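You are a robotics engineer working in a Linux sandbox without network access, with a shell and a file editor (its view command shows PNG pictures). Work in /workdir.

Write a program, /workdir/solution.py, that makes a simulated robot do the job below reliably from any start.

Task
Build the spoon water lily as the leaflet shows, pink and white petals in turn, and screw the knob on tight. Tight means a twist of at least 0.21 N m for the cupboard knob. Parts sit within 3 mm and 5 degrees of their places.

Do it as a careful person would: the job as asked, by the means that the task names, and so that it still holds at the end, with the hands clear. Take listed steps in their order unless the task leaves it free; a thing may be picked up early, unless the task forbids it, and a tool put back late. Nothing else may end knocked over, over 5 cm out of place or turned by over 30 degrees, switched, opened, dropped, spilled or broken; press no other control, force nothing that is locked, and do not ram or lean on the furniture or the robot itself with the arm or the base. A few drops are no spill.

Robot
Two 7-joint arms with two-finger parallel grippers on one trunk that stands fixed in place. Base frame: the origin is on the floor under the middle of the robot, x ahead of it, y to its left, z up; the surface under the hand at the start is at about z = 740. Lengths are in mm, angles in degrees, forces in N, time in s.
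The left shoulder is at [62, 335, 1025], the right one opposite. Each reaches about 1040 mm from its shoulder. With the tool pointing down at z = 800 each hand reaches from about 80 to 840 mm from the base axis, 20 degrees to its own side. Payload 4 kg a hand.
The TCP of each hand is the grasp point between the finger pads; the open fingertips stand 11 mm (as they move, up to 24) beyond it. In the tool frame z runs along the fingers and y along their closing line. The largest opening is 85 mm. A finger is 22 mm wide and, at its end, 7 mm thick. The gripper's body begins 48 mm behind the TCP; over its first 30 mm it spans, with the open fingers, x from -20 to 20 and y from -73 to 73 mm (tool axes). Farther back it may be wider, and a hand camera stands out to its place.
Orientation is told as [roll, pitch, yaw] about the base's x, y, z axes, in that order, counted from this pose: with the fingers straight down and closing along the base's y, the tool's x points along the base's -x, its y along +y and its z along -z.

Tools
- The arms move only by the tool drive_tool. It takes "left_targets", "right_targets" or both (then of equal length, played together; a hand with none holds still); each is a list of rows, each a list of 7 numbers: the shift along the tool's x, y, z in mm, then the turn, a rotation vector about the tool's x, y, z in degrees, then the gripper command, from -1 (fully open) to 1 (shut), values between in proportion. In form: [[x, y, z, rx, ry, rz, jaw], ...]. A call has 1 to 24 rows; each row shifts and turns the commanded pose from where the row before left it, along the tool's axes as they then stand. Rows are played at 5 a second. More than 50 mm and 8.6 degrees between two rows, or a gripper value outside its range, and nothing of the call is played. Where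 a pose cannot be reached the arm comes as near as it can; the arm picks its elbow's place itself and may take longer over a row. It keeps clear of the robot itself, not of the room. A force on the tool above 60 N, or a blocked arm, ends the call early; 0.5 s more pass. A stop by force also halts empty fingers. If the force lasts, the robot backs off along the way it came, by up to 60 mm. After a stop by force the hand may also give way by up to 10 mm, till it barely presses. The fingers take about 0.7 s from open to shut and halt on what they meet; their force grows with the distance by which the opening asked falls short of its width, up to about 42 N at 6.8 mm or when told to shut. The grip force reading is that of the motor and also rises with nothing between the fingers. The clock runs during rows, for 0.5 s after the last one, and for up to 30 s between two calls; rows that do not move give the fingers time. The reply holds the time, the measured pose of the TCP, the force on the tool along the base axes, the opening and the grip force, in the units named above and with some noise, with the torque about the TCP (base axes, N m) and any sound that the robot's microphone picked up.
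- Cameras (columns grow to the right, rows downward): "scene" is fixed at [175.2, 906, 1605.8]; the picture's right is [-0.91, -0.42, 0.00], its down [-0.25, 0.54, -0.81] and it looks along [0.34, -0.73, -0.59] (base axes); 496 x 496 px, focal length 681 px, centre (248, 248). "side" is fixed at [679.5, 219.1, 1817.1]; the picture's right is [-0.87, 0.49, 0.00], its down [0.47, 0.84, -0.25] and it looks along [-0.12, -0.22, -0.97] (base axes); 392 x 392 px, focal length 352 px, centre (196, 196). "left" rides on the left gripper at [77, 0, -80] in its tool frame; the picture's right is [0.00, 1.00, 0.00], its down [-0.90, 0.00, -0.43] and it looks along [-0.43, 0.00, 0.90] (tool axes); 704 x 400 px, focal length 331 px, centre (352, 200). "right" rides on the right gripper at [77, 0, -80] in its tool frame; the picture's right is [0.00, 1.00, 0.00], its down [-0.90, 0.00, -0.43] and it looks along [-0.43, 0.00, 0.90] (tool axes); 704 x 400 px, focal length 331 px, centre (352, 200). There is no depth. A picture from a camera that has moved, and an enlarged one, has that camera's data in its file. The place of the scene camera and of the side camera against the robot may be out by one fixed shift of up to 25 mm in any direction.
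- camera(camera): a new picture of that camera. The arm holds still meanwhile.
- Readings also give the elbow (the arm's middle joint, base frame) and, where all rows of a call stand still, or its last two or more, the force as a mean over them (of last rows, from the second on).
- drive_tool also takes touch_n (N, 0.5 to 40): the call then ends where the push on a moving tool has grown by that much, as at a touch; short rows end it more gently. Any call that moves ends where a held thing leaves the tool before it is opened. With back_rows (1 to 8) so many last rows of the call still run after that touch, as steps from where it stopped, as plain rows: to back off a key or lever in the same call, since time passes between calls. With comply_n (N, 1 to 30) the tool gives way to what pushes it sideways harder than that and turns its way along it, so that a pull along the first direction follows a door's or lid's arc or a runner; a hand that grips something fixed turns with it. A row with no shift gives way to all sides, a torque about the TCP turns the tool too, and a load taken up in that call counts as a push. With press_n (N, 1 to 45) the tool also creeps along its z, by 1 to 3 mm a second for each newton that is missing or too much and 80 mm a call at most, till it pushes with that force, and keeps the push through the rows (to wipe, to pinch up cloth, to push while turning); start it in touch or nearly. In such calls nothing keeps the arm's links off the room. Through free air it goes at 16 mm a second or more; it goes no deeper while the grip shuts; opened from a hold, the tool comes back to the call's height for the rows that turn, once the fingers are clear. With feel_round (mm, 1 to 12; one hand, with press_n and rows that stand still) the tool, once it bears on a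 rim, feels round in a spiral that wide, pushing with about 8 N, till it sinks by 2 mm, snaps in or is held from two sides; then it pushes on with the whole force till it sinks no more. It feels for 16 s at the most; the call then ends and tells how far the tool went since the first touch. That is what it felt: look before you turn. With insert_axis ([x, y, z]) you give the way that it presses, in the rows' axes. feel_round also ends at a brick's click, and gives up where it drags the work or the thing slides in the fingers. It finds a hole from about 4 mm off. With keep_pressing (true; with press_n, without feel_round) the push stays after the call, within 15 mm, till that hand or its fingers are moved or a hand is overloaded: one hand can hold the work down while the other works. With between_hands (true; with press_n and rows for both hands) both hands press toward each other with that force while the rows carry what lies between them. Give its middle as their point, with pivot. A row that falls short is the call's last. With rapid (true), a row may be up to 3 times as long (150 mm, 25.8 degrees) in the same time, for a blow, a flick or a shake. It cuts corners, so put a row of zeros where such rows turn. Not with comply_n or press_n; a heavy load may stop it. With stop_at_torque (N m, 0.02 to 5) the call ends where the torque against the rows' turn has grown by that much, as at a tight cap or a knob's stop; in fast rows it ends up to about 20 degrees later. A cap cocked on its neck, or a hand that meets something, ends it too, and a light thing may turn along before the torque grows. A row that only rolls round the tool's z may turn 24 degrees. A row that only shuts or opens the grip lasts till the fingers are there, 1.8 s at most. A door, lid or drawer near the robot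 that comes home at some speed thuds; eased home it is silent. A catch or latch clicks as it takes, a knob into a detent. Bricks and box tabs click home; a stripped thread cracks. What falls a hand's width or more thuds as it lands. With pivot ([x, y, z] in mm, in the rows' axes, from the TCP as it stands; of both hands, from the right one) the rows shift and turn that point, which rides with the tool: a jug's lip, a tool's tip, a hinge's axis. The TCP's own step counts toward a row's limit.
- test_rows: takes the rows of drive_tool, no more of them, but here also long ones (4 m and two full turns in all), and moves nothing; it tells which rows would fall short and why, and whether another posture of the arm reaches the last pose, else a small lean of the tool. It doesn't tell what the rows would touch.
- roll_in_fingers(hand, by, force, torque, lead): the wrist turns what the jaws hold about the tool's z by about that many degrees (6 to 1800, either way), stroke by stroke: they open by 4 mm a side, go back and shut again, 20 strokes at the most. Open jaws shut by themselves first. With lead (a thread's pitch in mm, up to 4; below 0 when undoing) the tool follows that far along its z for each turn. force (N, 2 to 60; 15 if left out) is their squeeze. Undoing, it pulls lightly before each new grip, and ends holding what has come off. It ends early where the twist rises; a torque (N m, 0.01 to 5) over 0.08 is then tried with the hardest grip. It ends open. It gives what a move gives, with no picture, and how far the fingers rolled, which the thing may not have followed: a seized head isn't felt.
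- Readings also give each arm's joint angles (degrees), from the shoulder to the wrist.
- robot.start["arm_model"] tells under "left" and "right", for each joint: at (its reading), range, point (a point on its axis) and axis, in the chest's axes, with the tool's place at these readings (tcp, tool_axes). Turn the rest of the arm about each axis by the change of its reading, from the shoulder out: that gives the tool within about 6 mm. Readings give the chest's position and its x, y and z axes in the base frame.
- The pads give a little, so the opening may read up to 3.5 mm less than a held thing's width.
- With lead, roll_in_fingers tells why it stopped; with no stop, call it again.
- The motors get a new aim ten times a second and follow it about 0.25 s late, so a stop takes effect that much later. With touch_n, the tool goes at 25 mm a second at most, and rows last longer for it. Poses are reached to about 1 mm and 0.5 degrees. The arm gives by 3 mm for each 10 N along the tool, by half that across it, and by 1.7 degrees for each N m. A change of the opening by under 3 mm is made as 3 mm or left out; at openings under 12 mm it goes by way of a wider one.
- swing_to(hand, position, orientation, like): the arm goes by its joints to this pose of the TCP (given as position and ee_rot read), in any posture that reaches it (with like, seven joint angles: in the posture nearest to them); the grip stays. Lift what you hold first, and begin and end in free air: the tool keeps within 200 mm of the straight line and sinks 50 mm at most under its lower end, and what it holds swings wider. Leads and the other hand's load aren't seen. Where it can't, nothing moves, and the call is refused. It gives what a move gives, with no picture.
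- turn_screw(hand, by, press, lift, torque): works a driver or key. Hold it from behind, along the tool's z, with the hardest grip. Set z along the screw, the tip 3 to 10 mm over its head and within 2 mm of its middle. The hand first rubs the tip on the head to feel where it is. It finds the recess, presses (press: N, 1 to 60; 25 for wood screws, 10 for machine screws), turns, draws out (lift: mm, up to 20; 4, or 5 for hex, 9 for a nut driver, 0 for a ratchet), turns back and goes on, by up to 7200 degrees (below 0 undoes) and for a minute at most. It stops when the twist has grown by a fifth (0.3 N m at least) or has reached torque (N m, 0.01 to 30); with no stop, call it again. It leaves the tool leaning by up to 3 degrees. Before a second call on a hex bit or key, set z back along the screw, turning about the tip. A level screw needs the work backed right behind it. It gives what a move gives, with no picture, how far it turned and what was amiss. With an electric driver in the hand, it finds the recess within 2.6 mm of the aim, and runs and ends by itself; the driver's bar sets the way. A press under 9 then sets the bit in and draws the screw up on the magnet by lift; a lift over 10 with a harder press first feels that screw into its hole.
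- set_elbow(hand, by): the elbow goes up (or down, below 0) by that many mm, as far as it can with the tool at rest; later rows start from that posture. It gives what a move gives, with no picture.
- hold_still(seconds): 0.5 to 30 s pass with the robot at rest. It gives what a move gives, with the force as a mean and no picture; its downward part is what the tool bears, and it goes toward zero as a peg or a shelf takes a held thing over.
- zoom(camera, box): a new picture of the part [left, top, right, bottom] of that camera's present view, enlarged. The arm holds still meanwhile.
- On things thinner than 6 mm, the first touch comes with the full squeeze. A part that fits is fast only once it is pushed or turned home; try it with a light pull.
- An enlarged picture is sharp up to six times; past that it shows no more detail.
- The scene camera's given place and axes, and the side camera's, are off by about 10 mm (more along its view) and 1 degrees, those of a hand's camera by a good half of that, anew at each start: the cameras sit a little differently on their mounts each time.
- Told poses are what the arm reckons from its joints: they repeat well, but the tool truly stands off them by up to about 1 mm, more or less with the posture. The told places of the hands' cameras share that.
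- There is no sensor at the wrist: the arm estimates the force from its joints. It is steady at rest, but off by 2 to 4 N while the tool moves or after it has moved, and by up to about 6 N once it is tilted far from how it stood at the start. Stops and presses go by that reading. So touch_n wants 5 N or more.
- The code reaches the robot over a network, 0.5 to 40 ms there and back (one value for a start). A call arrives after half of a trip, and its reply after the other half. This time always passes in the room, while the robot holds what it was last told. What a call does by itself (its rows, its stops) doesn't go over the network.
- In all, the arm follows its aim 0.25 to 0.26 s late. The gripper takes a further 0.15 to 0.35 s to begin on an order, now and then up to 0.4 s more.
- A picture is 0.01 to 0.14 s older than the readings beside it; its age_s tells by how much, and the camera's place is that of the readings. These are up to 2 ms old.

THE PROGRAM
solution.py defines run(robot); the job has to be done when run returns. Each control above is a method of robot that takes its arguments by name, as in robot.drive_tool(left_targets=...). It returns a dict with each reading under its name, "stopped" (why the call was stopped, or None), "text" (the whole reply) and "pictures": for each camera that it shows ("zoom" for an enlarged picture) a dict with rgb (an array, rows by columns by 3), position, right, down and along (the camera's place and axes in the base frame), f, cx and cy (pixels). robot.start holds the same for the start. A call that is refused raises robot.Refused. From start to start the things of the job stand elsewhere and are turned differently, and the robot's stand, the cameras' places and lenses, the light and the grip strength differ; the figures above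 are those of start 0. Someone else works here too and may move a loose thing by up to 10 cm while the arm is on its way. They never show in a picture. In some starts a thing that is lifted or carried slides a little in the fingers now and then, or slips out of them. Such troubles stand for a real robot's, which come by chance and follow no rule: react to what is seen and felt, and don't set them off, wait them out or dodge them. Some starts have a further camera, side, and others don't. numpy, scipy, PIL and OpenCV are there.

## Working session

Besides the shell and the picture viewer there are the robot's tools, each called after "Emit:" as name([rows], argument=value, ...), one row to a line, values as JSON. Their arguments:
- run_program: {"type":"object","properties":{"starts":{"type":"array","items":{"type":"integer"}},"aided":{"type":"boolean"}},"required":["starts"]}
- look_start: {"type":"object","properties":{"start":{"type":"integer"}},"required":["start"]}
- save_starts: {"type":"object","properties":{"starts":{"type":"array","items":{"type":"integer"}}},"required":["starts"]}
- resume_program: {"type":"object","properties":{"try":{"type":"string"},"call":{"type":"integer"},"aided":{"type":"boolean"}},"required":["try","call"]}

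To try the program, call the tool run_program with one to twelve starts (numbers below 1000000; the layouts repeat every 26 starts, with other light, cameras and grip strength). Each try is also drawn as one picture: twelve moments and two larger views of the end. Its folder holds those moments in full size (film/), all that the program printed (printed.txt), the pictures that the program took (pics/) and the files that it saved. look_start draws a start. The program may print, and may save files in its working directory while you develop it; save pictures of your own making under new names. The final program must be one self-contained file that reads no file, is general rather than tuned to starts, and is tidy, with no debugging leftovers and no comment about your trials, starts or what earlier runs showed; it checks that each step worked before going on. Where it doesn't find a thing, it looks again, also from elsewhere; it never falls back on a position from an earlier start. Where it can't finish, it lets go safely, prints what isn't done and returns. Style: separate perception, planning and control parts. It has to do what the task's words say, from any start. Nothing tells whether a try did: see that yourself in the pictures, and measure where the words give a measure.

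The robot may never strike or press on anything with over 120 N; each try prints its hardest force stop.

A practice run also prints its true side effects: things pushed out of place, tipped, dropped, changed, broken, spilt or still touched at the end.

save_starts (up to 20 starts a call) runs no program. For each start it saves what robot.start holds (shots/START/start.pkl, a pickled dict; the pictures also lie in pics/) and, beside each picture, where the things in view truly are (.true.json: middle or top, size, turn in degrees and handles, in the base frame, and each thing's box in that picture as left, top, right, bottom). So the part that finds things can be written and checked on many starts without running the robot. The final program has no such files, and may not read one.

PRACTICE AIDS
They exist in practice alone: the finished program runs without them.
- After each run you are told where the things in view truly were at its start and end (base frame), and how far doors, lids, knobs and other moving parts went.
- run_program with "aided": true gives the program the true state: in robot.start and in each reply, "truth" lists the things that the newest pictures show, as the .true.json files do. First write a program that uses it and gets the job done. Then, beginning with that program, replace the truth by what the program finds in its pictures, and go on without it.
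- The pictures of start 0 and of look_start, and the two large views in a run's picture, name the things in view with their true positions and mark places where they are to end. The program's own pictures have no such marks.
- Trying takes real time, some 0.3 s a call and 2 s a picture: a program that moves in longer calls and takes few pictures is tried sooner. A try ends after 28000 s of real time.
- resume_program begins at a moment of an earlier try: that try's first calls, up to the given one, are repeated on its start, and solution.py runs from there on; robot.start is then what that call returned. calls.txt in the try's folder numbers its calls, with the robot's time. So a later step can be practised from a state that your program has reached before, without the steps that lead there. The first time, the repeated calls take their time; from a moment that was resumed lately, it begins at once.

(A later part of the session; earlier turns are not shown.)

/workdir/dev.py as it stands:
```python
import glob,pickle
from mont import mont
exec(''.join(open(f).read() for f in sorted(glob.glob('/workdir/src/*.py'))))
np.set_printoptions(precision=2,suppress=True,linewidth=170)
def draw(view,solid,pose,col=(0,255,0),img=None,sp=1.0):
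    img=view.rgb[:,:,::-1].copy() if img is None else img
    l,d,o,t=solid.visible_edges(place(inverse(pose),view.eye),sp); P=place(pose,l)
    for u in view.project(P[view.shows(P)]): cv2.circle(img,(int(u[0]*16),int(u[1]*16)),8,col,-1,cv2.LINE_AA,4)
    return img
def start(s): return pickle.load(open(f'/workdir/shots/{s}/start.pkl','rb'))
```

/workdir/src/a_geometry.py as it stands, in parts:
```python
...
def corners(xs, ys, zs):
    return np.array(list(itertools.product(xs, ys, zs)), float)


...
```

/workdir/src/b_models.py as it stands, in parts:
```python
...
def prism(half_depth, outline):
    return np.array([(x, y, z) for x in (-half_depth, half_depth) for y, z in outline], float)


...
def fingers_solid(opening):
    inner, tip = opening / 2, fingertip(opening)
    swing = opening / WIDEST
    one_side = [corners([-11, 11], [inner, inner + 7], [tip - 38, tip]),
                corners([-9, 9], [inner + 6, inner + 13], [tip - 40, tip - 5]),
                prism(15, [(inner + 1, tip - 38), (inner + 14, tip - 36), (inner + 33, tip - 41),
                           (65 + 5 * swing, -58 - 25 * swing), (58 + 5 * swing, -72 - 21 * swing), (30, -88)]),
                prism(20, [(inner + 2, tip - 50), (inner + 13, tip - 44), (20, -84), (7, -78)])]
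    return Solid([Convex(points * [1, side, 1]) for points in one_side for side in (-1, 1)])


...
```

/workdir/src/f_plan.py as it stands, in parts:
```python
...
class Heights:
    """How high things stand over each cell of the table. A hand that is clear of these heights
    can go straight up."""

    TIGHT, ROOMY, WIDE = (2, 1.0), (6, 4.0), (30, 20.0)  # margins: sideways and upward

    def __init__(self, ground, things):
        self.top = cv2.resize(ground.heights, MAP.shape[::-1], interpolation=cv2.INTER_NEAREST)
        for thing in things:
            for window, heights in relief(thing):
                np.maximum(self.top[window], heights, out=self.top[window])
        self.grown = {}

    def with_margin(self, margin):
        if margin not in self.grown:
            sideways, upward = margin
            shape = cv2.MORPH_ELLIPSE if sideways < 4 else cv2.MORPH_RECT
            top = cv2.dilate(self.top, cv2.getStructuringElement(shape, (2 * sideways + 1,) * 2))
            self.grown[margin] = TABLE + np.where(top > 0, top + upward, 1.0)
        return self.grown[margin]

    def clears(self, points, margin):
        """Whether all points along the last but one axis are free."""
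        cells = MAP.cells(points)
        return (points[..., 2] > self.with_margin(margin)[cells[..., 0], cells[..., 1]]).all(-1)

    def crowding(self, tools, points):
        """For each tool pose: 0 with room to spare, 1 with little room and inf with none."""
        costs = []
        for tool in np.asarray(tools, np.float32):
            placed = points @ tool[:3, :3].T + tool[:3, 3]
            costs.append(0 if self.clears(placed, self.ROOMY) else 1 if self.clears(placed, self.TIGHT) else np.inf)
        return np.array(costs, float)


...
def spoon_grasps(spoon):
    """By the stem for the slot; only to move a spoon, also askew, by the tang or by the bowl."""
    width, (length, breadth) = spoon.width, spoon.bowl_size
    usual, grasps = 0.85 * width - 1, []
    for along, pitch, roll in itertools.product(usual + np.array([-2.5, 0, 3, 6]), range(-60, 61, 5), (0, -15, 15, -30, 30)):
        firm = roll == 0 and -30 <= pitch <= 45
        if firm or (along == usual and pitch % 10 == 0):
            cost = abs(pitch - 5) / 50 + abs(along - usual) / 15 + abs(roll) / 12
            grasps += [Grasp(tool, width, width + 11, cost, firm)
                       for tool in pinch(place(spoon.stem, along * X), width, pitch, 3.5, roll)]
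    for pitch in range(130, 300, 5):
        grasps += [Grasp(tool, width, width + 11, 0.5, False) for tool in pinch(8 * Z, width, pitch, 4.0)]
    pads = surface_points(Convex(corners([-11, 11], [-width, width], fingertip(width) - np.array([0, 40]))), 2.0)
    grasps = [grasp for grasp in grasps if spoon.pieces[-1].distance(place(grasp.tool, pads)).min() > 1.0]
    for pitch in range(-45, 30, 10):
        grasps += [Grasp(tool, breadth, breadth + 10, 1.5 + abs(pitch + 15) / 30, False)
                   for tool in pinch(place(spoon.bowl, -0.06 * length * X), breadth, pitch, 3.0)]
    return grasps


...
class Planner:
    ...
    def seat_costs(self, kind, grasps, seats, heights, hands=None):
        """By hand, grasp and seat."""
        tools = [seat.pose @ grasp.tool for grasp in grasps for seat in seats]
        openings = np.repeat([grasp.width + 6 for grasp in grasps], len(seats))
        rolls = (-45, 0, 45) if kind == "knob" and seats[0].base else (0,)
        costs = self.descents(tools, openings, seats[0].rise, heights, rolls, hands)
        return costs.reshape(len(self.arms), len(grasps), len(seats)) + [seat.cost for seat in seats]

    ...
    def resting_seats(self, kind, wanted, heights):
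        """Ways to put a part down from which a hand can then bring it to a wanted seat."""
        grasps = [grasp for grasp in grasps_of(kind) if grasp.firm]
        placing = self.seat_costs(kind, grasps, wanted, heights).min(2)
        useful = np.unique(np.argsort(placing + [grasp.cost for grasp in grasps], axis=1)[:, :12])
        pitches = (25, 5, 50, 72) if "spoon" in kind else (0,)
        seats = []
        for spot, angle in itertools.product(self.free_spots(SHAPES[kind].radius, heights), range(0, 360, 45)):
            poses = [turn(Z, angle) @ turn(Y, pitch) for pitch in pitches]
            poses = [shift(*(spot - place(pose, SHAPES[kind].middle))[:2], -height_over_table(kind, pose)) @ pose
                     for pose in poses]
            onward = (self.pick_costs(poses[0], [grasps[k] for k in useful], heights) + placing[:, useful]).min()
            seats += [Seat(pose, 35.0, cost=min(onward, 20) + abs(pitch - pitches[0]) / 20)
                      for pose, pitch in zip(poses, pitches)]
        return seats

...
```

View /workdir/v/a.png

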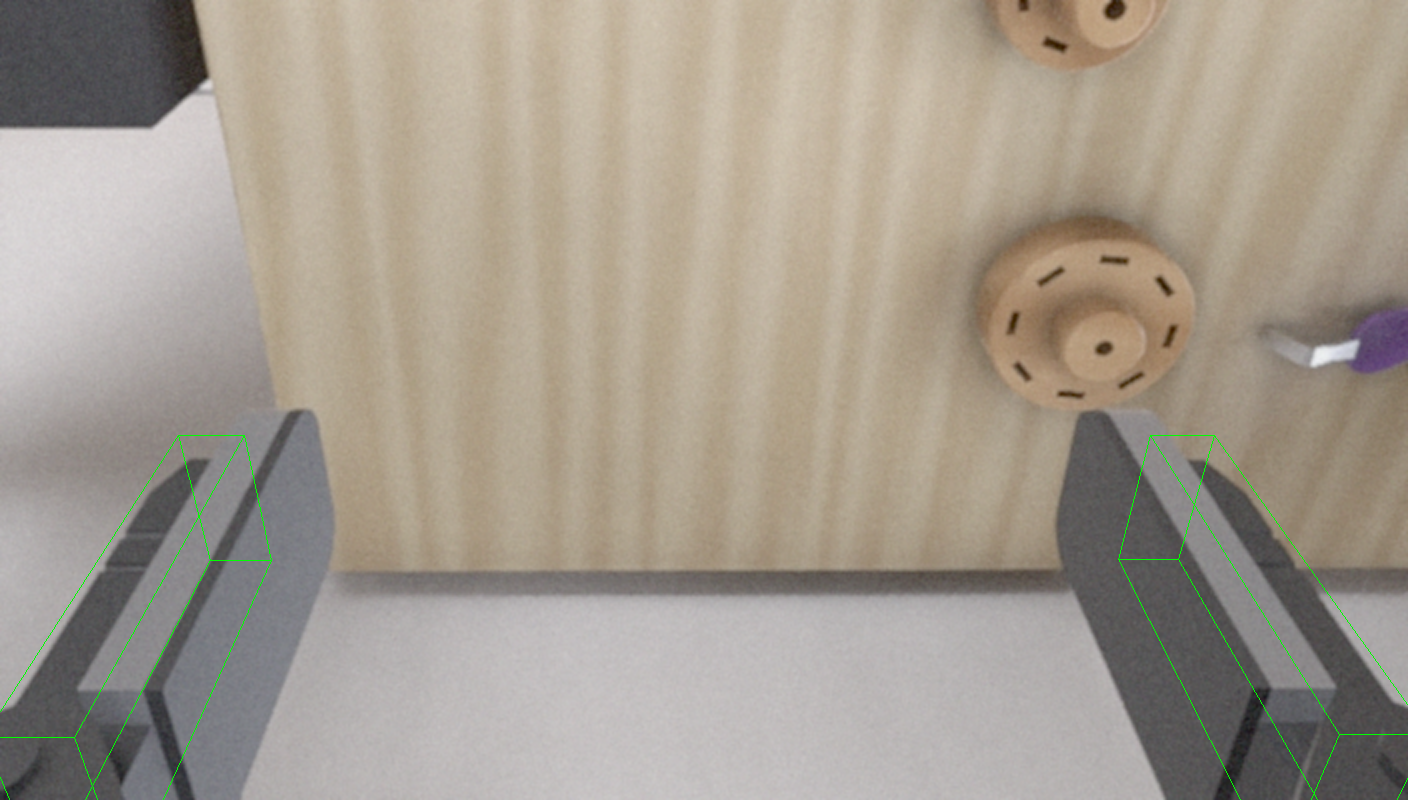

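```bash
cd /workdir && python - <<'E'
s=open('src/b_models.py').read()
s=s.replace('''                corners([-9, 9], [inner + 6, inner + 13], [tip - 40, tip - 5]),
''','''                prism(8, [(inner + 6, tip - 7), (inner + 10, tip - 7), (inner + 13, tip - 15),
                          (inner + 13, tip - 40), (inner + 6, tip - 40)]),
''')
open('src/b_models.py','w').write(s)
s=open('src/f_plan.py').read()
s=s.replace("    TIGHT, ROOMY, WIDE = (2, 1.0), (6, 4.0), (30, 20.0)  # margins: sideways and upward\n",
"    TIGHT, FAIR, ROOMY, WIDE = (1, 0.8), (3, 2.0), (7, 4.0), (30, 20.0)  # margins: sideways and upward\n    CROWDING = ((ROOMY, 0.0), (FAIR, 0.4), (TIGHT, 1.2))\n")
s=s.replace('''        """For each tool pose: 0 with room to spare, 1 with little room and inf with none."""''','''        """For each tool pose: 0 with room to spare, more with less room, and inf with none."""''')
s=s.replace("costs.append(0 if self.clears(placed, self.ROOMY) else 1 if self.clears(placed, self.TIGHT) else np.inf)","costs.append(next((cost for margin, cost in self.CROWDING if self.clears(placed, margin)), np.inf))")
s=s.replace("shape = cv2.MORPH_ELLIPSE if sideways < 4 else cv2.MORPH_RECT","shape = cv2.MORPH_ELLIPSE if 1 < sideways < 5 else cv2.MORPH_RECT")
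s=s.replace("[grasp.width + 6 for grasp in grasps]","[grasp.width for grasp in grasps]")
s=s.replace(".min() > 1.0]",".min() > -0.3]")
s=s.replace("for along, pitch, roll in itertools.product(usual + np.array([-2.5, 0, 3, 6]), range(-60, 61, 5), (0, -15, 15, -30, 30)):","for along, pitch, roll in itertools.product(usual + np.array([-2, 0, 1.5, 3.5, 6]), range(-60, 61, 5),\n                                                (0, -15, 15, -30, 30)):")
s=s.replace("cost=min(onward, 20) + abs","cost=onward + abs")
open('src/f_plan.py','w').write(s)
E
timeout 560 python p1.py q 0 2 4 9 11 21
```

```text
0 l0.1 | r0.3 | r0.4 l0.7 l0.7 l0.7 r1.6 l3.4 L*0.8 r0.7 L*3.3 r0.7 | r0.0 | r1.2 r1.4 r1.6 r1.6 R*2.4 r0.6 R*1.3 r0.6 | r0.5 | R*0.7 r0.0 | 19s
2 r0.4 | r0.0 | l0.7 l0.5 r1.1 l2.1 L*1.9 r0.7 L*1.0 r0.7 L*3.5 r0.7 L*1.7 r0.8 | r0.0 | r0.4 r0.5 r0.6 r1.1 R*2.8 r0.5 R*2.1 r0.5 | r0.4 | r0.0 | 20s
4 l0.1 | r0.3 | r0.4 l0.7 l0.4 l0.4 l0.4 l0.9 L*0.9 l0.4 L*1.0 l0.4 | r0.5 | r0.4 r0.5 l1.4 L*4.4 l0.5 STUCK ['teaspoon'] [array([699., -44., 744.]), array([709., -10., 741.])]
9 r0.4 | r0.0 | r0.4 l0.7 l0.4 l0.4 l0.4 l0.4 l0.6 STUCK ['pink spoon', 'white spoon'] [array([674., 171., 745.])]
11 l0.1 | l0.3 | l0.4 l0.4 l0.4 l2.0 l2.0 l2.0 STUCK ['pink spoon', 'white spoon'] [array([650., 141., 743.]), array([734., 235., 766.])]
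21 l0.1 | r0.3 | r0.4 r0.4 r0.4 r0.5 l0.7 l0.4 l0.4 l0.5 | r0.3 | r0.4 r0.5 r0.8 R*3.7 r0.5 R*3.2 r0.6 STUCK ['teaspoon'] [array([ 607., -279.,  751.])]
```

```bash
cd /workdir && ls && wc -l src/*.py && cat src/a_geometry.py src/b_models.py
```

```text
cal1.py
cal2.py
cal3.py
col1.py
dev.py
ex1.py
ex10.py
ex11.py
ex12.py
ex13.py
ex2.py
ex3.py
ex4.py
ex5.py
ex5lib.py
ex6.py
ex7.py
ex8.py
ex9.py
exb.py
exlib.py
grip1.py
m1.py
m2.py
m3.py
m4.py
m5.py
m6.py
mont.py
p0.py
p1.py
p2.py
p3.py
pics
runs
s1.py
s2.py
s3.py
s4.py
s5.py
s6.py
s7.py
s8.py
s9.py
shape1.py
shape2.py
shape3.py
shape4.py
shots
showlog.py
solution.py
src
start0
sv.py
t1.py
truth.py
v
  185 src/a_geometry.py
  158 src/b_models.py
  219 src/c_fit.py
  255 src/d_find.py
   27 src/d_world.py
   80 src/e_arm.py
  343 src/f_plan.py
   92 src/g_hand.py
 1359 total
import functools
import itertools
from dataclasses import dataclass, field

import cv2
import numpy as np
from scipy.optimize import linear_sum_assignment
from scipy.spatial import ConvexHull
from scipy.spatial.transform import Rotation

# ======================================================================================
# Geometry: poses are 4 x 4 matrices, lengths are in mm, angles in degrees
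# ======================================================================================

X, Y, Z = np.eye(3)
TOOL_DOWN = np.diag([-1.0, 1.0, -1.0, 1.0])


def unit(v):
    return v / np.maximum(np.linalg.norm(v, axis=-1, keepdims=True), 1e-9)


def frame(rotation=np.eye(3), origin=(0, 0, 0)):
    pose = np.eye(4)
    pose[:3, :3], pose[:3, 3] = rotation, origin
    return pose


def shift(*xyz):
    return frame(origin=np.ravel(xyz))


def turn(axis, angle=1.0):
    """Turn about an axis by an angle, or by a rotation vector alone."""
    return frame(Rotation.from_rotvec(np.asarray(axis, float) * angle, degrees=True).as_matrix())


def inverse(pose):
    return frame(pose[:3, :3].T, -pose[:3, :3].T @ pose[:3, 3])


def place(pose, points):
    return np.asarray(points, float) @ pose[:3, :3].T + pose[:3, 3]


def rotation_vector(pose):
    return Rotation.from_matrix(pose[:3, :3]).as_rotvec(degrees=True)


def angle_between(a, b):
    return float(np.degrees(np.arccos(np.clip(unit(a) @ unit(b), -1, 1))))


def heading(v):
    return float(np.degrees(np.arctan2(v[1], v[0])))


def wrap(angle, period=360.0):
    return (angle + period / 2) % period - period / 2


def tilt_of(pose):
    return angle_between(pose[:3, 2], Z)


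def blend(a, b, share):
    """The pose that share of the way from a to b."""
    pose = a @ turn(rotation_vector(inverse(a) @ b), share)
    pose[:3, 3] = a[:3, 3] + share * (b[:3, 3] - a[:3, 3])
    return pose


def pose_from_reading(position, angles):
    return frame(Rotation.from_euler("xyz", angles, degrees=True).as_matrix(), position) @ TOOL_DOWN


def reading_from_pose(pose):
    angles = Rotation.from_matrix((pose @ TOOL_DOWN)[:3, :3]).as_euler("xyz", degrees=True)
    return pose[:3, 3].tolist(), angles.tolist()


def ring(radius, z, count=32):
    angles = np.linspace(0, 2 * np.pi, count, endpoint=False)
    return np.c_[radius * np.cos(angles), radius * np.sin(angles), np.full(count, float(z))]


def corners(xs, ys, zs):
    return np.array(list(itertools.product(xs, ys, zs)), float)


def along_segments(starts, ends, spacing):
    """Evenly spread points on segments, and for each the number of its segment."""
    lengths = np.linalg.norm(ends - starts, axis=1)
    reach = np.r_[0, np.cumsum(lengths)]
    at = np.arange(spacing / 2, reach[-1], spacing)
    index = np.searchsorted(reach, at) - 1
    share = (at - reach[index]) / lengths[index]
    return starts[index] + share[:, None] * (ends - starts)[index], index


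class Convex:
    """A convex piece of a solid. Its tag tells what its edges look like; None hides them."""

    def __init__(self, points, tag=None, crease=50.0):
        hull = ConvexHull(points)
        self.tag = tag
        self.points = hull.points[hull.vertices]
        self.planes = np.unique(hull.equations.round(5), axis=0)
        self.middle = (self.points.min(0) + self.points.max(0)) / 2
        self.radius = np.linalg.norm(self.points - self.middle, axis=1).max()
        face, corner = np.nonzero(hull.neighbors > np.arange(len(hull.neighbors))[:, None])
        sides = np.stack([hull.equations[face], hull.equations[hull.neighbors[face, corner]]], 1)
        bend = np.einsum("ij,ij->i", sides[:, 0, :3], sides[:, 1, :3])
        real = bend < 0.99999
        self.starts = hull.points[hull.simplices[face, (corner + 1) % 3]][real]
        self.ends = hull.points[hull.simplices[face, (corner + 2) % 3]][real]
        self.sides, self.sharp = sides[real], bend[real] < np.cos(np.radians(crease))

    def edges_seen_from(self, eye):
        """Masks of the outline's edges and of the sharp edges that face the eye."""
        facing = self.sides[..., :3] @ eye + self.sides[..., 3] > 0
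        return facing[:, 0] != facing[:, 1], facing.all(1) & self.sharp

    def hides(self, points, eye, grow=0.0):
        """Whether the line of sight from each point to the eye passes through this piece."""
        at_point = points @ self.planes[:, :3].T + self.planes[:, 3] - grow
        at_eye = self.planes[:, :3] @ eye + self.planes[:, 3] - grow
        with np.errstate(divide="ignore", invalid="ignore"):
            share = at_point / (at_point - at_eye)
        enters = np.where(at_point > 0, np.where(at_eye > 0, 2.0, share), 0.0).max(1)
        leaves = np.where((at_point <= 0) & (at_eye > 0), share, 1.0).min(1)
        return enters < leaves

    def distance(self, points):
        """A lower bound of each point's distance from the piece; below 0 inside it."""
        return (points @ self.planes[:, :3].T + self.planes[:, 3]).max(-1)


@dataclass
class Mark:
    """A closed line on a flat face, running anticlockwise about the face's normal."""
    line: np.ndarray
    tag: str = "hole"
    normal: np.ndarray = field(default_factory=lambda: Z)


class Solid:
    """A rigid thing: convex pieces and the marks on them."""

    def __init__(self, pieces, marks=()):
        self.pieces, self.marks = list(pieces), list(marks)
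        self.points = np.vstack([piece.points for piece in self.pieces])
        self.middle = (self.points.min(0) + self.points.max(0)) / 2
        self.radius = np.linalg.norm(self.points - self.middle, axis=1).max()

    def hides(self, points, eye, grow=0.0):
        return np.any([piece.hides(points, eye, grow) for piece in self.pieces], axis=0)

    def distance(self, points):
        return np.min([piece.distance(points) for piece in self.pieces], axis=0)

    def visible_edges(self, eye, spacing):
        """Points on the edges that the eye sees: place, direction, outward side and tag."""
        groups = []
        for piece in self.pieces:
            if piece.tag:
                for chosen, tag in zip(piece.edges_seen_from(eye), (piece.tag, "crease")):
                    if chosen.any():
                        outward = piece.sides[chosen, :, :3].sum(1)
                        groups.append((piece.starts[chosen], piece.ends[chosen], outward, tag, piece))
        for mark in self.marks:
            if unit(eye - mark.line[0]) @ mark.normal > 0.15:
                ends = np.roll(mark.line, -1, axis=0)
                groups.append((mark.line, ends, np.cross(ends - mark.line, mark.normal), mark.tag, None))
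        found = [(np.zeros((0, 3)),) * 3 + (np.zeros(0, str),)]
        for starts, ends, outward, tag, owner in groups:
            points, index = along_segments(starts, ends, spacing * (0.6 if owner is None else 1.0))
            seen = np.ones(len(points), bool)
            for piece in self.pieces:
                if piece is not owner:
                    seen &= ~piece.hides(points, eye, -0.05 if owner is None else 0.05)
            index = index[seen]
            found.append((points[seen], unit(ends - starts)[index], unit(outward)[index],
                          np.full(len(index), tag)))
        return tuple(np.concatenate(column) for column in zip(*found))


# ======================================================================================
# Shapes of the parts and of the hand
# ======================================================================================

def lathe(profile, tag=None, count=32, crease=170.0):
    return Convex(np.vstack([ring(radius, z, count) for radius, z in profile]), tag, crease)


def slot_mark(pose, width):
    """The mouth of a slot whose long side runs along the y axis of the pose."""
    return Mark(place(pose, np.array([[-1, -1, 0], [1, -1, 0], [1, 1, 0], [-1, 1, 0]]) * [1.8, width / 2, 0]))


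class Hub(Solid):
    """A wooden disc with a ring of slots and a boss. The origin is in its bottom face."""

    FACE = 20.0

    def __init__(self, radius, boss, height, slots, slot_radius, slot_width):
        self.height, self.boss = height, boss
        self.slots = [turn(Z, 360 / slots * k) @ shift(slot_radius, 0, self.FACE) for k in range(slots)]
        super().__init__(
            [lathe([(radius - 1, 0), (radius, 1), (radius, self.FACE - 1), (radius - 1, self.FACE)], "wood"),
             lathe([(boss, 1), (boss, height - 1), (boss - 1, height)], "wood")],
            [slot_mark(slot, slot_width) for slot in self.slots] + [Mark(ring(3.5, height, 24))])


class Spoon(Solid):
    """A spoon as it stands in a slot: the origin is the tang's tip, z runs up the tang and
    the bowl lies toward +x."""

    RISE, THICK = 13.5, 2.8

    def __init__(self, colour, width, bend, stem, waist, bowl):
        (waist_at, waist_width), (bowl_at, length, breadth, depth, proud) = waist, bowl
        self.colour, self.width, self.bend, self.bowl_size = colour, width, bend, (length, breadth)
        self.stem = shift(0, 0, bend) @ turn(Y, -self.RISE)
        self.bowl = self.stem @ shift(bowl_at + length / 2, 0, proud)
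        wide, thick = [-width / 2, width / 2], [-self.THICK / 2, self.THICK / 2]
        narrow = [-waist_width / 2, waist_width / 2]
        tang = np.vstack([corners([-0.5, 0.5], [1.6 - width / 2, width / 2 - 1.6], [0]),
                          corners(thick, wide, [2.7, bend - 1.0]),
                          place(self.stem, corners([0.8, 1.4], wide, thick[1:]))])
        root = np.vstack([corners([1.1], wide, thick), corners([waist_at + 0.2], narrow, thick)])
        neck = np.vstack([corners([stem], wide, thick), corners([waist_at - 0.2], narrow, thick)])
        egg = ring(1, 0, 28)
        egg[:, 1] *= 1 - 0.15 * egg[:, 0]
        egg *= [length / 2, breadth / 2, 0]
        shell = [egg] + [egg * share - [0, 0, 1.5 + depth * (1 - share ** 2)] for share in (1, 0.75, 0.4)]
        super().__init__([Convex(tang, "steel"), Convex(place(self.stem, root), "steel"),
                          Convex(place(self.stem, neck), "steel"),
                          Convex(place(self.bowl, np.vstack(shell)), colour)])


def rack_solid(length, columns, pitch, slot_width):
    places = [shift(x, (k - (columns - 1) / 2) * pitch, RACK_HEIGHT) for k in range(columns) for x in (-12, 12)]
    block = corners([-40, 40], [-length / 2, length / 2], [0, RACK_HEIGHT])
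    return Solid([Convex(block, "grey")], [slot_mark(pose, slot_width) for pose in places])


def tin_solid():
    """A fluted wall round a floor with a hole."""
    rim = ring(1, TIN_HEIGHT, 160)
    rim[:, :2] *= 56.0 + 1.1 * np.cos(np.linspace(0, 40 * np.pi, 160, endpoint=False))[:, None]
    stave = [(r, side * r * 0.268, z) for r, z in ((42, 0), (43, 0), (52, 15.3), (53, 15.3)) for side in (-1, 1)]
    wall = [Convex(place(turn(Z, angle), stave)) for angle in range(0, 360, 30)]
    marks = [Mark(rim, "green"), Mark(ring(43.2, TIN_FLOOR, 48), "plain"), Mark(ring(3.5, TIN_FLOOR, 24), "plain")]
    return Solid(wall + [lathe([(43, 0), (43, TIN_FLOOR - 0.2)], count=12)], marks)


def knob_solid():
    """Eight lobes on a short foot."""
    profile = [(7.6, 6), (16.1, 11.8), (16.2, 19.5), (11.6, 24.8), (2, KNOB_HEIGHT)]
    bar = np.vstack([ring(radius, z, 24) * [1, 0.62, 1] for radius, z in profile])
    return Solid([Convex(place(turn(Z, angle), bar), "orange", 170) for angle in range(0, 180, 45)]
                 + [lathe([(9, 0), (9, 1.6), (6.5, 6.5)], "orange")])


def leaflet_solid():
    """A leaning board on a prop. The origin is under the middle of its lower edge."""
    board = place(shift(0, 0, 9) @ turn(Y, 31), corners([0, 2], [-210, 210], [0, 297]))
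    prop = np.vstack([board + [3, 0, -2], corners([5, 190], [-210, 210], [0, 7])]) * [1, 0.995, 1]
    return Solid([Convex(board, "paper", 170), Convex(prop)])


TABLE = 740.0
ROOM = np.array([[100.0, -900.0], [1100.0, 900.0]])
ROD_TOP, STAND_SEAT, RACK_HEIGHT = 111.0, 22.0, 22.5
TIN_FLOOR, TIN_HEIGHT, DISC_HEIGHT, KNOB_HEIGHT = 2.0, 16.0, 12.3, 26.0

SOUP_SPOON = dict(width=10.0, bend=20.0, stem=28.6, waist=(15.5, 7.1), bowl=(25.5, 55.8, 37.6, 7.5, 1.0))
SHAPES = {
    "stand": Solid([lathe([(59.7, 0), (59.7, 10.5), (56.4, 13)], "black", 48), lathe([(25, 2), (25, STAND_SEAT)]),
                    lathe([(3, 5), (3, ROD_TOP - 1.2), (1.8, ROD_TOP)], "steel", 12)]),
    "tin": tin_solid(),
    "large hub": Hub(38.0, 15.0, 32.0, 8, 30.0, 11.0),
    "small hub": Hub(28.0, 12.0, 43.0, 6, 20.0, 9.0),
    "disc": Solid([lathe([(26, 0), (26, DISC_HEIGHT - 1.1), (24.9, DISC_HEIGHT)], "yellow", 48)],
                  [Mark(ring(3.5, DISC_HEIGHT, 24), "plain")]),
    "knob": knob_solid(),
    "pink spoon": Spoon("pink", **SOUP_SPOON),
    "white spoon": Spoon("white", **SOUP_SPOON),
    "teaspoon": Spoon("purple", 8.0, 19.3, 20.9, (11.8, 5.6), (18.0, 41.5, 27.9, 5.3, 0.7)),
    "long rack": rack_solid(230, 4, 60, 11),
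    "short rack": rack_solid(146, 3, 52, 9),
    "leaflet": leaflet_solid(),
}

CAMERA_MOUNT = shift(77, 0, -80) @ turn(Y, -25.4) @ turn(Z, 90)
WIDEST = 85.0


def fingertip(opening):
    """How far the fingertips stand beyond the TCP; they swing forward as they close."""
    return float(np.sqrt(57.5 ** 2 - (opening / 2 - 5.6) ** 2) - 33.0)


def prism(half_depth, outline):
    return np.array([(x, y, z) for x in (-half_depth, half_depth) for y, z in outline], float)


@functools.cache
def fingers_solid(opening):
    inner, tip = opening / 2, fingertip(opening)
    swing = opening / WIDEST
    one_side = [corners([-11, 11], [inner, inner + 7], [tip - 38, tip]),
                prism(8, [(inner + 6, tip - 7), (inner + 10, tip - 7), (inner + 13, tip - 15),
                          (inner + 13, tip - 40), (inner + 6, tip - 40)]),
                prism(15, [(inner + 1, tip - 38), (inner + 14, tip - 36), (inner + 33, tip - 41),
                           (65 + 5 * swing, -58 - 25 * swing), (58 + 5 * swing, -72 - 21 * swing), (30, -88)]),
                prism(20, [(inner + 2, tip - 50), (inner + 13, tip - 44), (20, -84), (7, -78)])]
    return Solid([Convex(points * [1, side, 1]) for points in one_side for side in (-1, 1)])


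def pads_solid(opening):
    """The faces of the finger pads that the hand's camera sees."""
    tip, pieces, marks = fingertip(opening) + 0.15, [], []
    root, shoulder = tip - 37.6, tip - 3.45
    for side in (-1, 1):
        inner, seam, outer = side * (opening / 2 + np.array([0.15, 1.65, 6.8]))
        back = [(11, seam, root), (11, outer, root), (11, outer, shoulder), (11, seam, shoulder)]
        face = [(x, inner, z) for x, z in ((11, root), (11, shoulder), (8, tip - 0.1), (-8, tip - 0.1),
                                           (-11, shoulder), (-11, root))]
        marks += [Mark(np.array(back)[::side], "plain", X), Mark(np.array(face)[::side], "plain", -side * Y)]
        pieces.append(Convex(corners([-10.7, 10.7], [inner + 0.3 * side, outer - 0.3 * side],
                                     [root + 0.3, shoulder - 0.3])))
    return Solid(pieces, marks)


HAND_BODY = Solid([
    Convex(prism(15, [(-17, -48), (17, -48), (-42, -80), (42, -80), (-36, -97), (36, -97)])),
    lathe([(40, -96), (40, -260)], count=12), lathe([(45, -250), (62, -290), (62, -330), (45, -360)], count=12),
    Convex(corners([-56, -30], [-17, 17], [-119, -78])),
    Convex(place(CAMERA_MOUNT, corners([-20, 20], [-15, 15], [-29, -3]))),
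    Convex(np.vstack([corners([35], [-8, 8], [-125, -113]), corners([72], [-8, 8], [-109, -97])])),
    Convex(corners([30, 81], [-46, 46], [-161, -135]))])
```

```bash
cd /workdir && cat src/c_fit.py
```

```text
# ======================================================================================
# Perception: pictures, and solids fitted to their edges
# ======================================================================================

TONES = np.array([[1 / 3, 1, 0.5], [1 / 3, -1, 0.5], [1 / 3, 0, -1]], np.float32)  # light, red, yellow


class View:
    """A picture of a hand camera, with the tool's pose and the fingers that stand before the lens."""

    def __init__(self, picture, tool, mount, fingers=None):
        self.rgb = picture["rgb"]
        self.focal = float(picture["f"])
        self.centre = np.array([picture["cx"], picture["cy"]]) - 0.5
        self.size = np.array(self.rgb.shape[1::-1])
        self.tool, self.mount = tool, mount
        self.smooth = cv2.GaussianBlur(self.rgb.astype(np.float32), (0, 0), 0.9) + 12.0
        self.fingers = fingers

    @property
    def camera(self):
        return self.tool @ self.mount

    @property
    def eye(self):
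        return self.camera[:3, 3]

    def project(self, points):
        local = place(inverse(self.camera), points)
        return local[..., :2] / np.maximum(local[..., 2:], 1.0) * self.focal + self.centre

    def rays(self, pixels):
        flat = (np.asarray(pixels, float) - self.centre) / self.focal
        return np.concatenate([flat, np.ones_like(flat[..., :1])], -1) @ self.camera[:3, :3].T

    def at_height(self, pixels, z):
        rays = self.rays(pixels)
        return self.eye + rays * (z - self.eye[2]) / np.minimum(rays[..., 2:], -1e-3)

    def scale_at(self, point):
        """Pixels per mm."""
        return self.focal / max((point - self.eye) @ self.camera[:3, 2], 1.0)

    def frames(self, points):
        pixels = self.project(points)
        return ((pixels > 3) & (pixels < self.size - 4)).all(-1)

    def free_of_fingers(self):
        mask = np.ones(self.rgb.shape[:2], np.uint8)
        for piece in self.fingers.pieces:
            grown = piece.points + 2 * np.sign(piece.points - piece.middle)
            pixels = np.clip(self.project(place(self.tool, grown)), -1e5, 1e5).astype(np.int32)
            cv2.fillConvexPoly(mask, cv2.convexHull(pixels), 0)
        return mask

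    def overlooks(self, points):
        """A quick test whether points far below the fingers are in the picture."""
        columns, rows = np.moveaxis(np.clip(self.project(points), 0, self.size - 1).astype(int), -1, 0)
        return self.frames(points) & (self.free_of_fingers[rows, columns] > 0)

    def shows(self, points, others=(), grow=1.0):
        """Whether each point is in the picture, with neither the fingers nor others before it."""
        seen = self.frames(points)
        for solid, pose in [*([(self.fingers, self.tool)] if self.fingers else []), *others]:
            back = inverse(pose)
            if seen.any():
                seen[seen] = ~solid.hides(place(back, points[seen]), place(back, self.eye), grow)
        return seen

    def sample(self, pixels):
        pixels = pixels.astype(np.float32)
        return cv2.remap(self.smooth, pixels[..., 0], pixels[..., 1], cv2.INTER_LINEAR,
                         borderMode=cv2.BORDER_REPLICATE)

    def tones(self, points):
        """Light, red and yellow at rows and columns of points."""
        return np.log(self.sample(self.project(points))) @ TONES

    def table_tones(self):
        """The wooden table is the largest of the yellowish areas."""
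        tones = np.log(self.smooth[::8, ::8]).reshape(-1, 3) @ TONES
        order = np.argsort(tones[:, 2])
        return np.median(tones[order[int(0.55 * len(order)):int(0.9 * len(order))]], axis=0)


def sharpened(picture, tiles):
    """One large picture from enlargements of the parts of a picture, lit as that picture is."""
    side = round(len(tiles) ** 0.5)
    rough = cv2.resize(picture["rgb"], None, fx=side, fy=side).astype(np.float32)
    parts = [part for row in np.vsplit(rough, side) for part in np.hsplit(row, side)]
    for part, tile in zip(parts, tiles):
        fine = tile["rgb"].astype(np.float32)
        part[:] = fine * (cv2.GaussianBlur(part, (0, 0), 8) + 1) / (cv2.GaussianBlur(fine, (0, 0), 8) + 1)
    return {"rgb": np.clip(rough, 0, 255).astype(np.uint8), **{key: picture[key] * side for key in ("f", "cx", "cy")}}


def edge_strength(tags, slopes):
    """How much a change of (brightness, redness, yellowness), going outward, suits each tag."""
    light, red, yellow = slopes.transpose(2, 0, 1)
    plain = np.sqrt(light ** 2 + 2 * red ** 2 + 2 * yellow ** 2)
    suited = {
        "hole": 0.6 * light,
        "pink": 0.7 * yellow - 1.3 * red,
        "purple": 0.8 * yellow - 0.4 * red,
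        "white": np.maximum(1.6 * yellow - 0.5 * light, -light),
        "green": red,
        "orange": -0.8 * red - 0.6 * yellow,
        "yellow": -yellow,
        "wood": np.maximum(-2.5 * red - 1.5 * yellow, 0.5 * plain),
        "black": 0.5 * light + yellow,
    }
    strength = plain
    for tag in set(tags) & set(suited):
        strength = np.where((tags == tag)[:, None], np.maximum(suited[tag], 0), strength)
    return strength


class Edges:
    """A solid's visible edge points in one view, and the picture's edges found across each."""

    CHOICES = 4

    def __init__(self, view, solid, pose, reach, others=(), spacing=1.5):
        local, direction, outward, tags = solid.visible_edges(place(inverse(pose), view.eye), spacing)
        seen = view.shows(place(pose, local), others)
        self.view, self.local, self.tags = view, local[seen], tags[seen]
        self.scale = view.scale_at(place(pose, solid.middle))
        self.pixels = view.project(place(pose, self.local))
        run = view.project(place(pose, self.local + 0.1 * direction[seen])) - self.pixels
        self.normals = unit(run[:, ::-1] * [1, -1])
        out = view.project(place(pose, self.local + 0.1 * outward[seen])) - self.pixels
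        self.normals *= np.where((out * self.normals).sum(1) < 0, -1, 1)[:, None]
        self.offsets = self.weights = np.zeros((0, self.CHOICES))
        if len(self.local):
            self.search(int(np.clip(reach * self.scale, 4, 70)))

    def search(self, reach):
        steps = np.arange(-reach - 2, reach + 3)
        lines = self.pixels[:, None] + steps[None, :, None] * self.normals[:, None]
        beside = self.normals[:, None, ::-1] * [1, -1]
        profile = sum(self.view.sample(lines + k * beside) for k in (-1.5, 0, 1.5)) / 3
        level = cv2.blur(profile, (13, 1), borderType=cv2.BORDER_REPLICATE)[:, 1:-1]
        strength = edge_strength(self.tags, (profile[:, 2:] - profile[:, :-2]) / (2 * level) @ TONES)
        before, here, after = strength[:, :-2], strength[:, 1:-1], strength[:, 2:]
        peaks = np.where((here > before) & (here >= after), here, 0)
        exact = steps[2:-2] + 0.5 * (before - after) / np.minimum(before - 2 * here + after, -1e-9)
        best = np.argsort(-peaks, axis=1)[:, :self.CHOICES]
        power = np.take_along_axis(peaks, best, 1) ** 2
        self.offsets = np.where(power > 0, np.take_along_axis(exact, best, 1), 0) / self.scale
        self.weights = power / (power + 0.03 ** 2) * np.sqrt(power / (power.max(1, keepdims=True) + 1e-9))

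    def travel(self, pose):
        """How far each point has moved across its edge, in mm, if the solid has this pose."""
        return ((self.view.project(place(pose, self.local)) - self.pixels) * self.normals).sum(1) / self.scale

    def pull(self, travel, blur):
        """For each point the gap to the edge that it most likely belongs to, and the trust in it."""
        gaps = self.offsets - travel[:, None]
        odds = self.weights * np.exp(-0.5 * (gaps / max(blur, 0.7 / self.scale)) ** 2)
        total = odds.sum(1)
        return (odds * gaps).sum(1) / (total + 1e-9), total / (total + 0.15)


@dataclass
class Fit:
    pose: np.ndarray
    score: float                # share of the visible edge points that lie on an edge
    count: int
    shares: dict                # that share for each tag


def nudged(pose, pivot, step):
    """The pose shifted by step[:3] and turned by step[3:] about a point of it, in its own axes."""
    return pose @ shift(pivot + step[:3]) @ turn(step[3:]) @ shift(-pivot)


def fit_solid(solid, pose, views, slack, blurs=(3.0, 1.5, 0.7, 0.3), others=(), spacing=1.5):
    """Moves a solid onto the edges in the views. Slack is the doubt about the first pose:
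    three shifts and three turns in the solid's own axes."""
    step, probes = np.zeros(6), np.eye(6) * 0.01
    stiffness = np.diag(1 / np.square(slack))
    for blur in blurs:
        now = nudged(pose, solid.middle, step)
        edges = [Edges(view, solid, now, 3 * blur + 0.5, others, spacing) for view in views]
        slopes = np.vstack([np.stack([e.travel(nudged(pose, solid.middle, step + probe)) / 0.01
                                      for probe in probes], 1) for e in edges])
        for _ in range(5):
            now = nudged(pose, solid.middle, step)
            gaps, trust = np.hstack([e.pull(e.travel(now), blur) for e in edges])
            weighted = slopes.T * trust / (2 * blur) ** 2
            step = step + np.linalg.solve(weighted @ slopes + stiffness, weighted @ gaps - stiffness @ step)
    pose = nudged(pose, solid.middle, step)
    trust = np.hstack([e.pull(e.travel(pose), blurs[-1])[1] for e in edges])
    tags = np.hstack([e.tags for e in edges])
    shares = {tag: float(trust[tags == tag].mean()) for tag in set(tags)}
    return Fit(pose, float(trust.sum() / (len(trust) + 5)), len(trust), shares)


def best_fit(solid, poses, views, slack, blurs=(3.0, 1.5, 0.7, 0.3), others=(), finalists=3, doubt=lambda pose: 0):
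    """The best fit from many first guesses: all are tried roughly, the best few finely."""
    def merit(fit):
        return fit.score - doubt(fit.pose)

    spacing = max(solid.radius / 25, 1.0)
    rough = [fit_solid(solid, pose, views, slack, blurs[:2], others, 2 * spacing) for pose in poses]
    return max((fit_solid(solid, fit.pose, views, slack, blurs[1:], others, spacing)
                for fit in sorted(rough, key=merit)[-finalists:]), key=merit)


def mount_from_pads(view, opening):
    """Where the camera truly sits on the hand, judged by how it sees the finger pads."""
    guesses = [view.tool @ shift(CAMERA_MOUNT[:3, :3] @ offset)
               for offset in corners(range(-16, 17, 4), range(-20, 21, 4), [-10, 0, 10])]
    fit = best_fit(pads_solid(opening), guesses, [view], [6, 6, 6, 1, 1, 1], (1.5, 0.7, 0.4, 0.2, 0.12, 0.1), (), 10)
    return inverse(fit.pose) @ view.camera, fit.score
```

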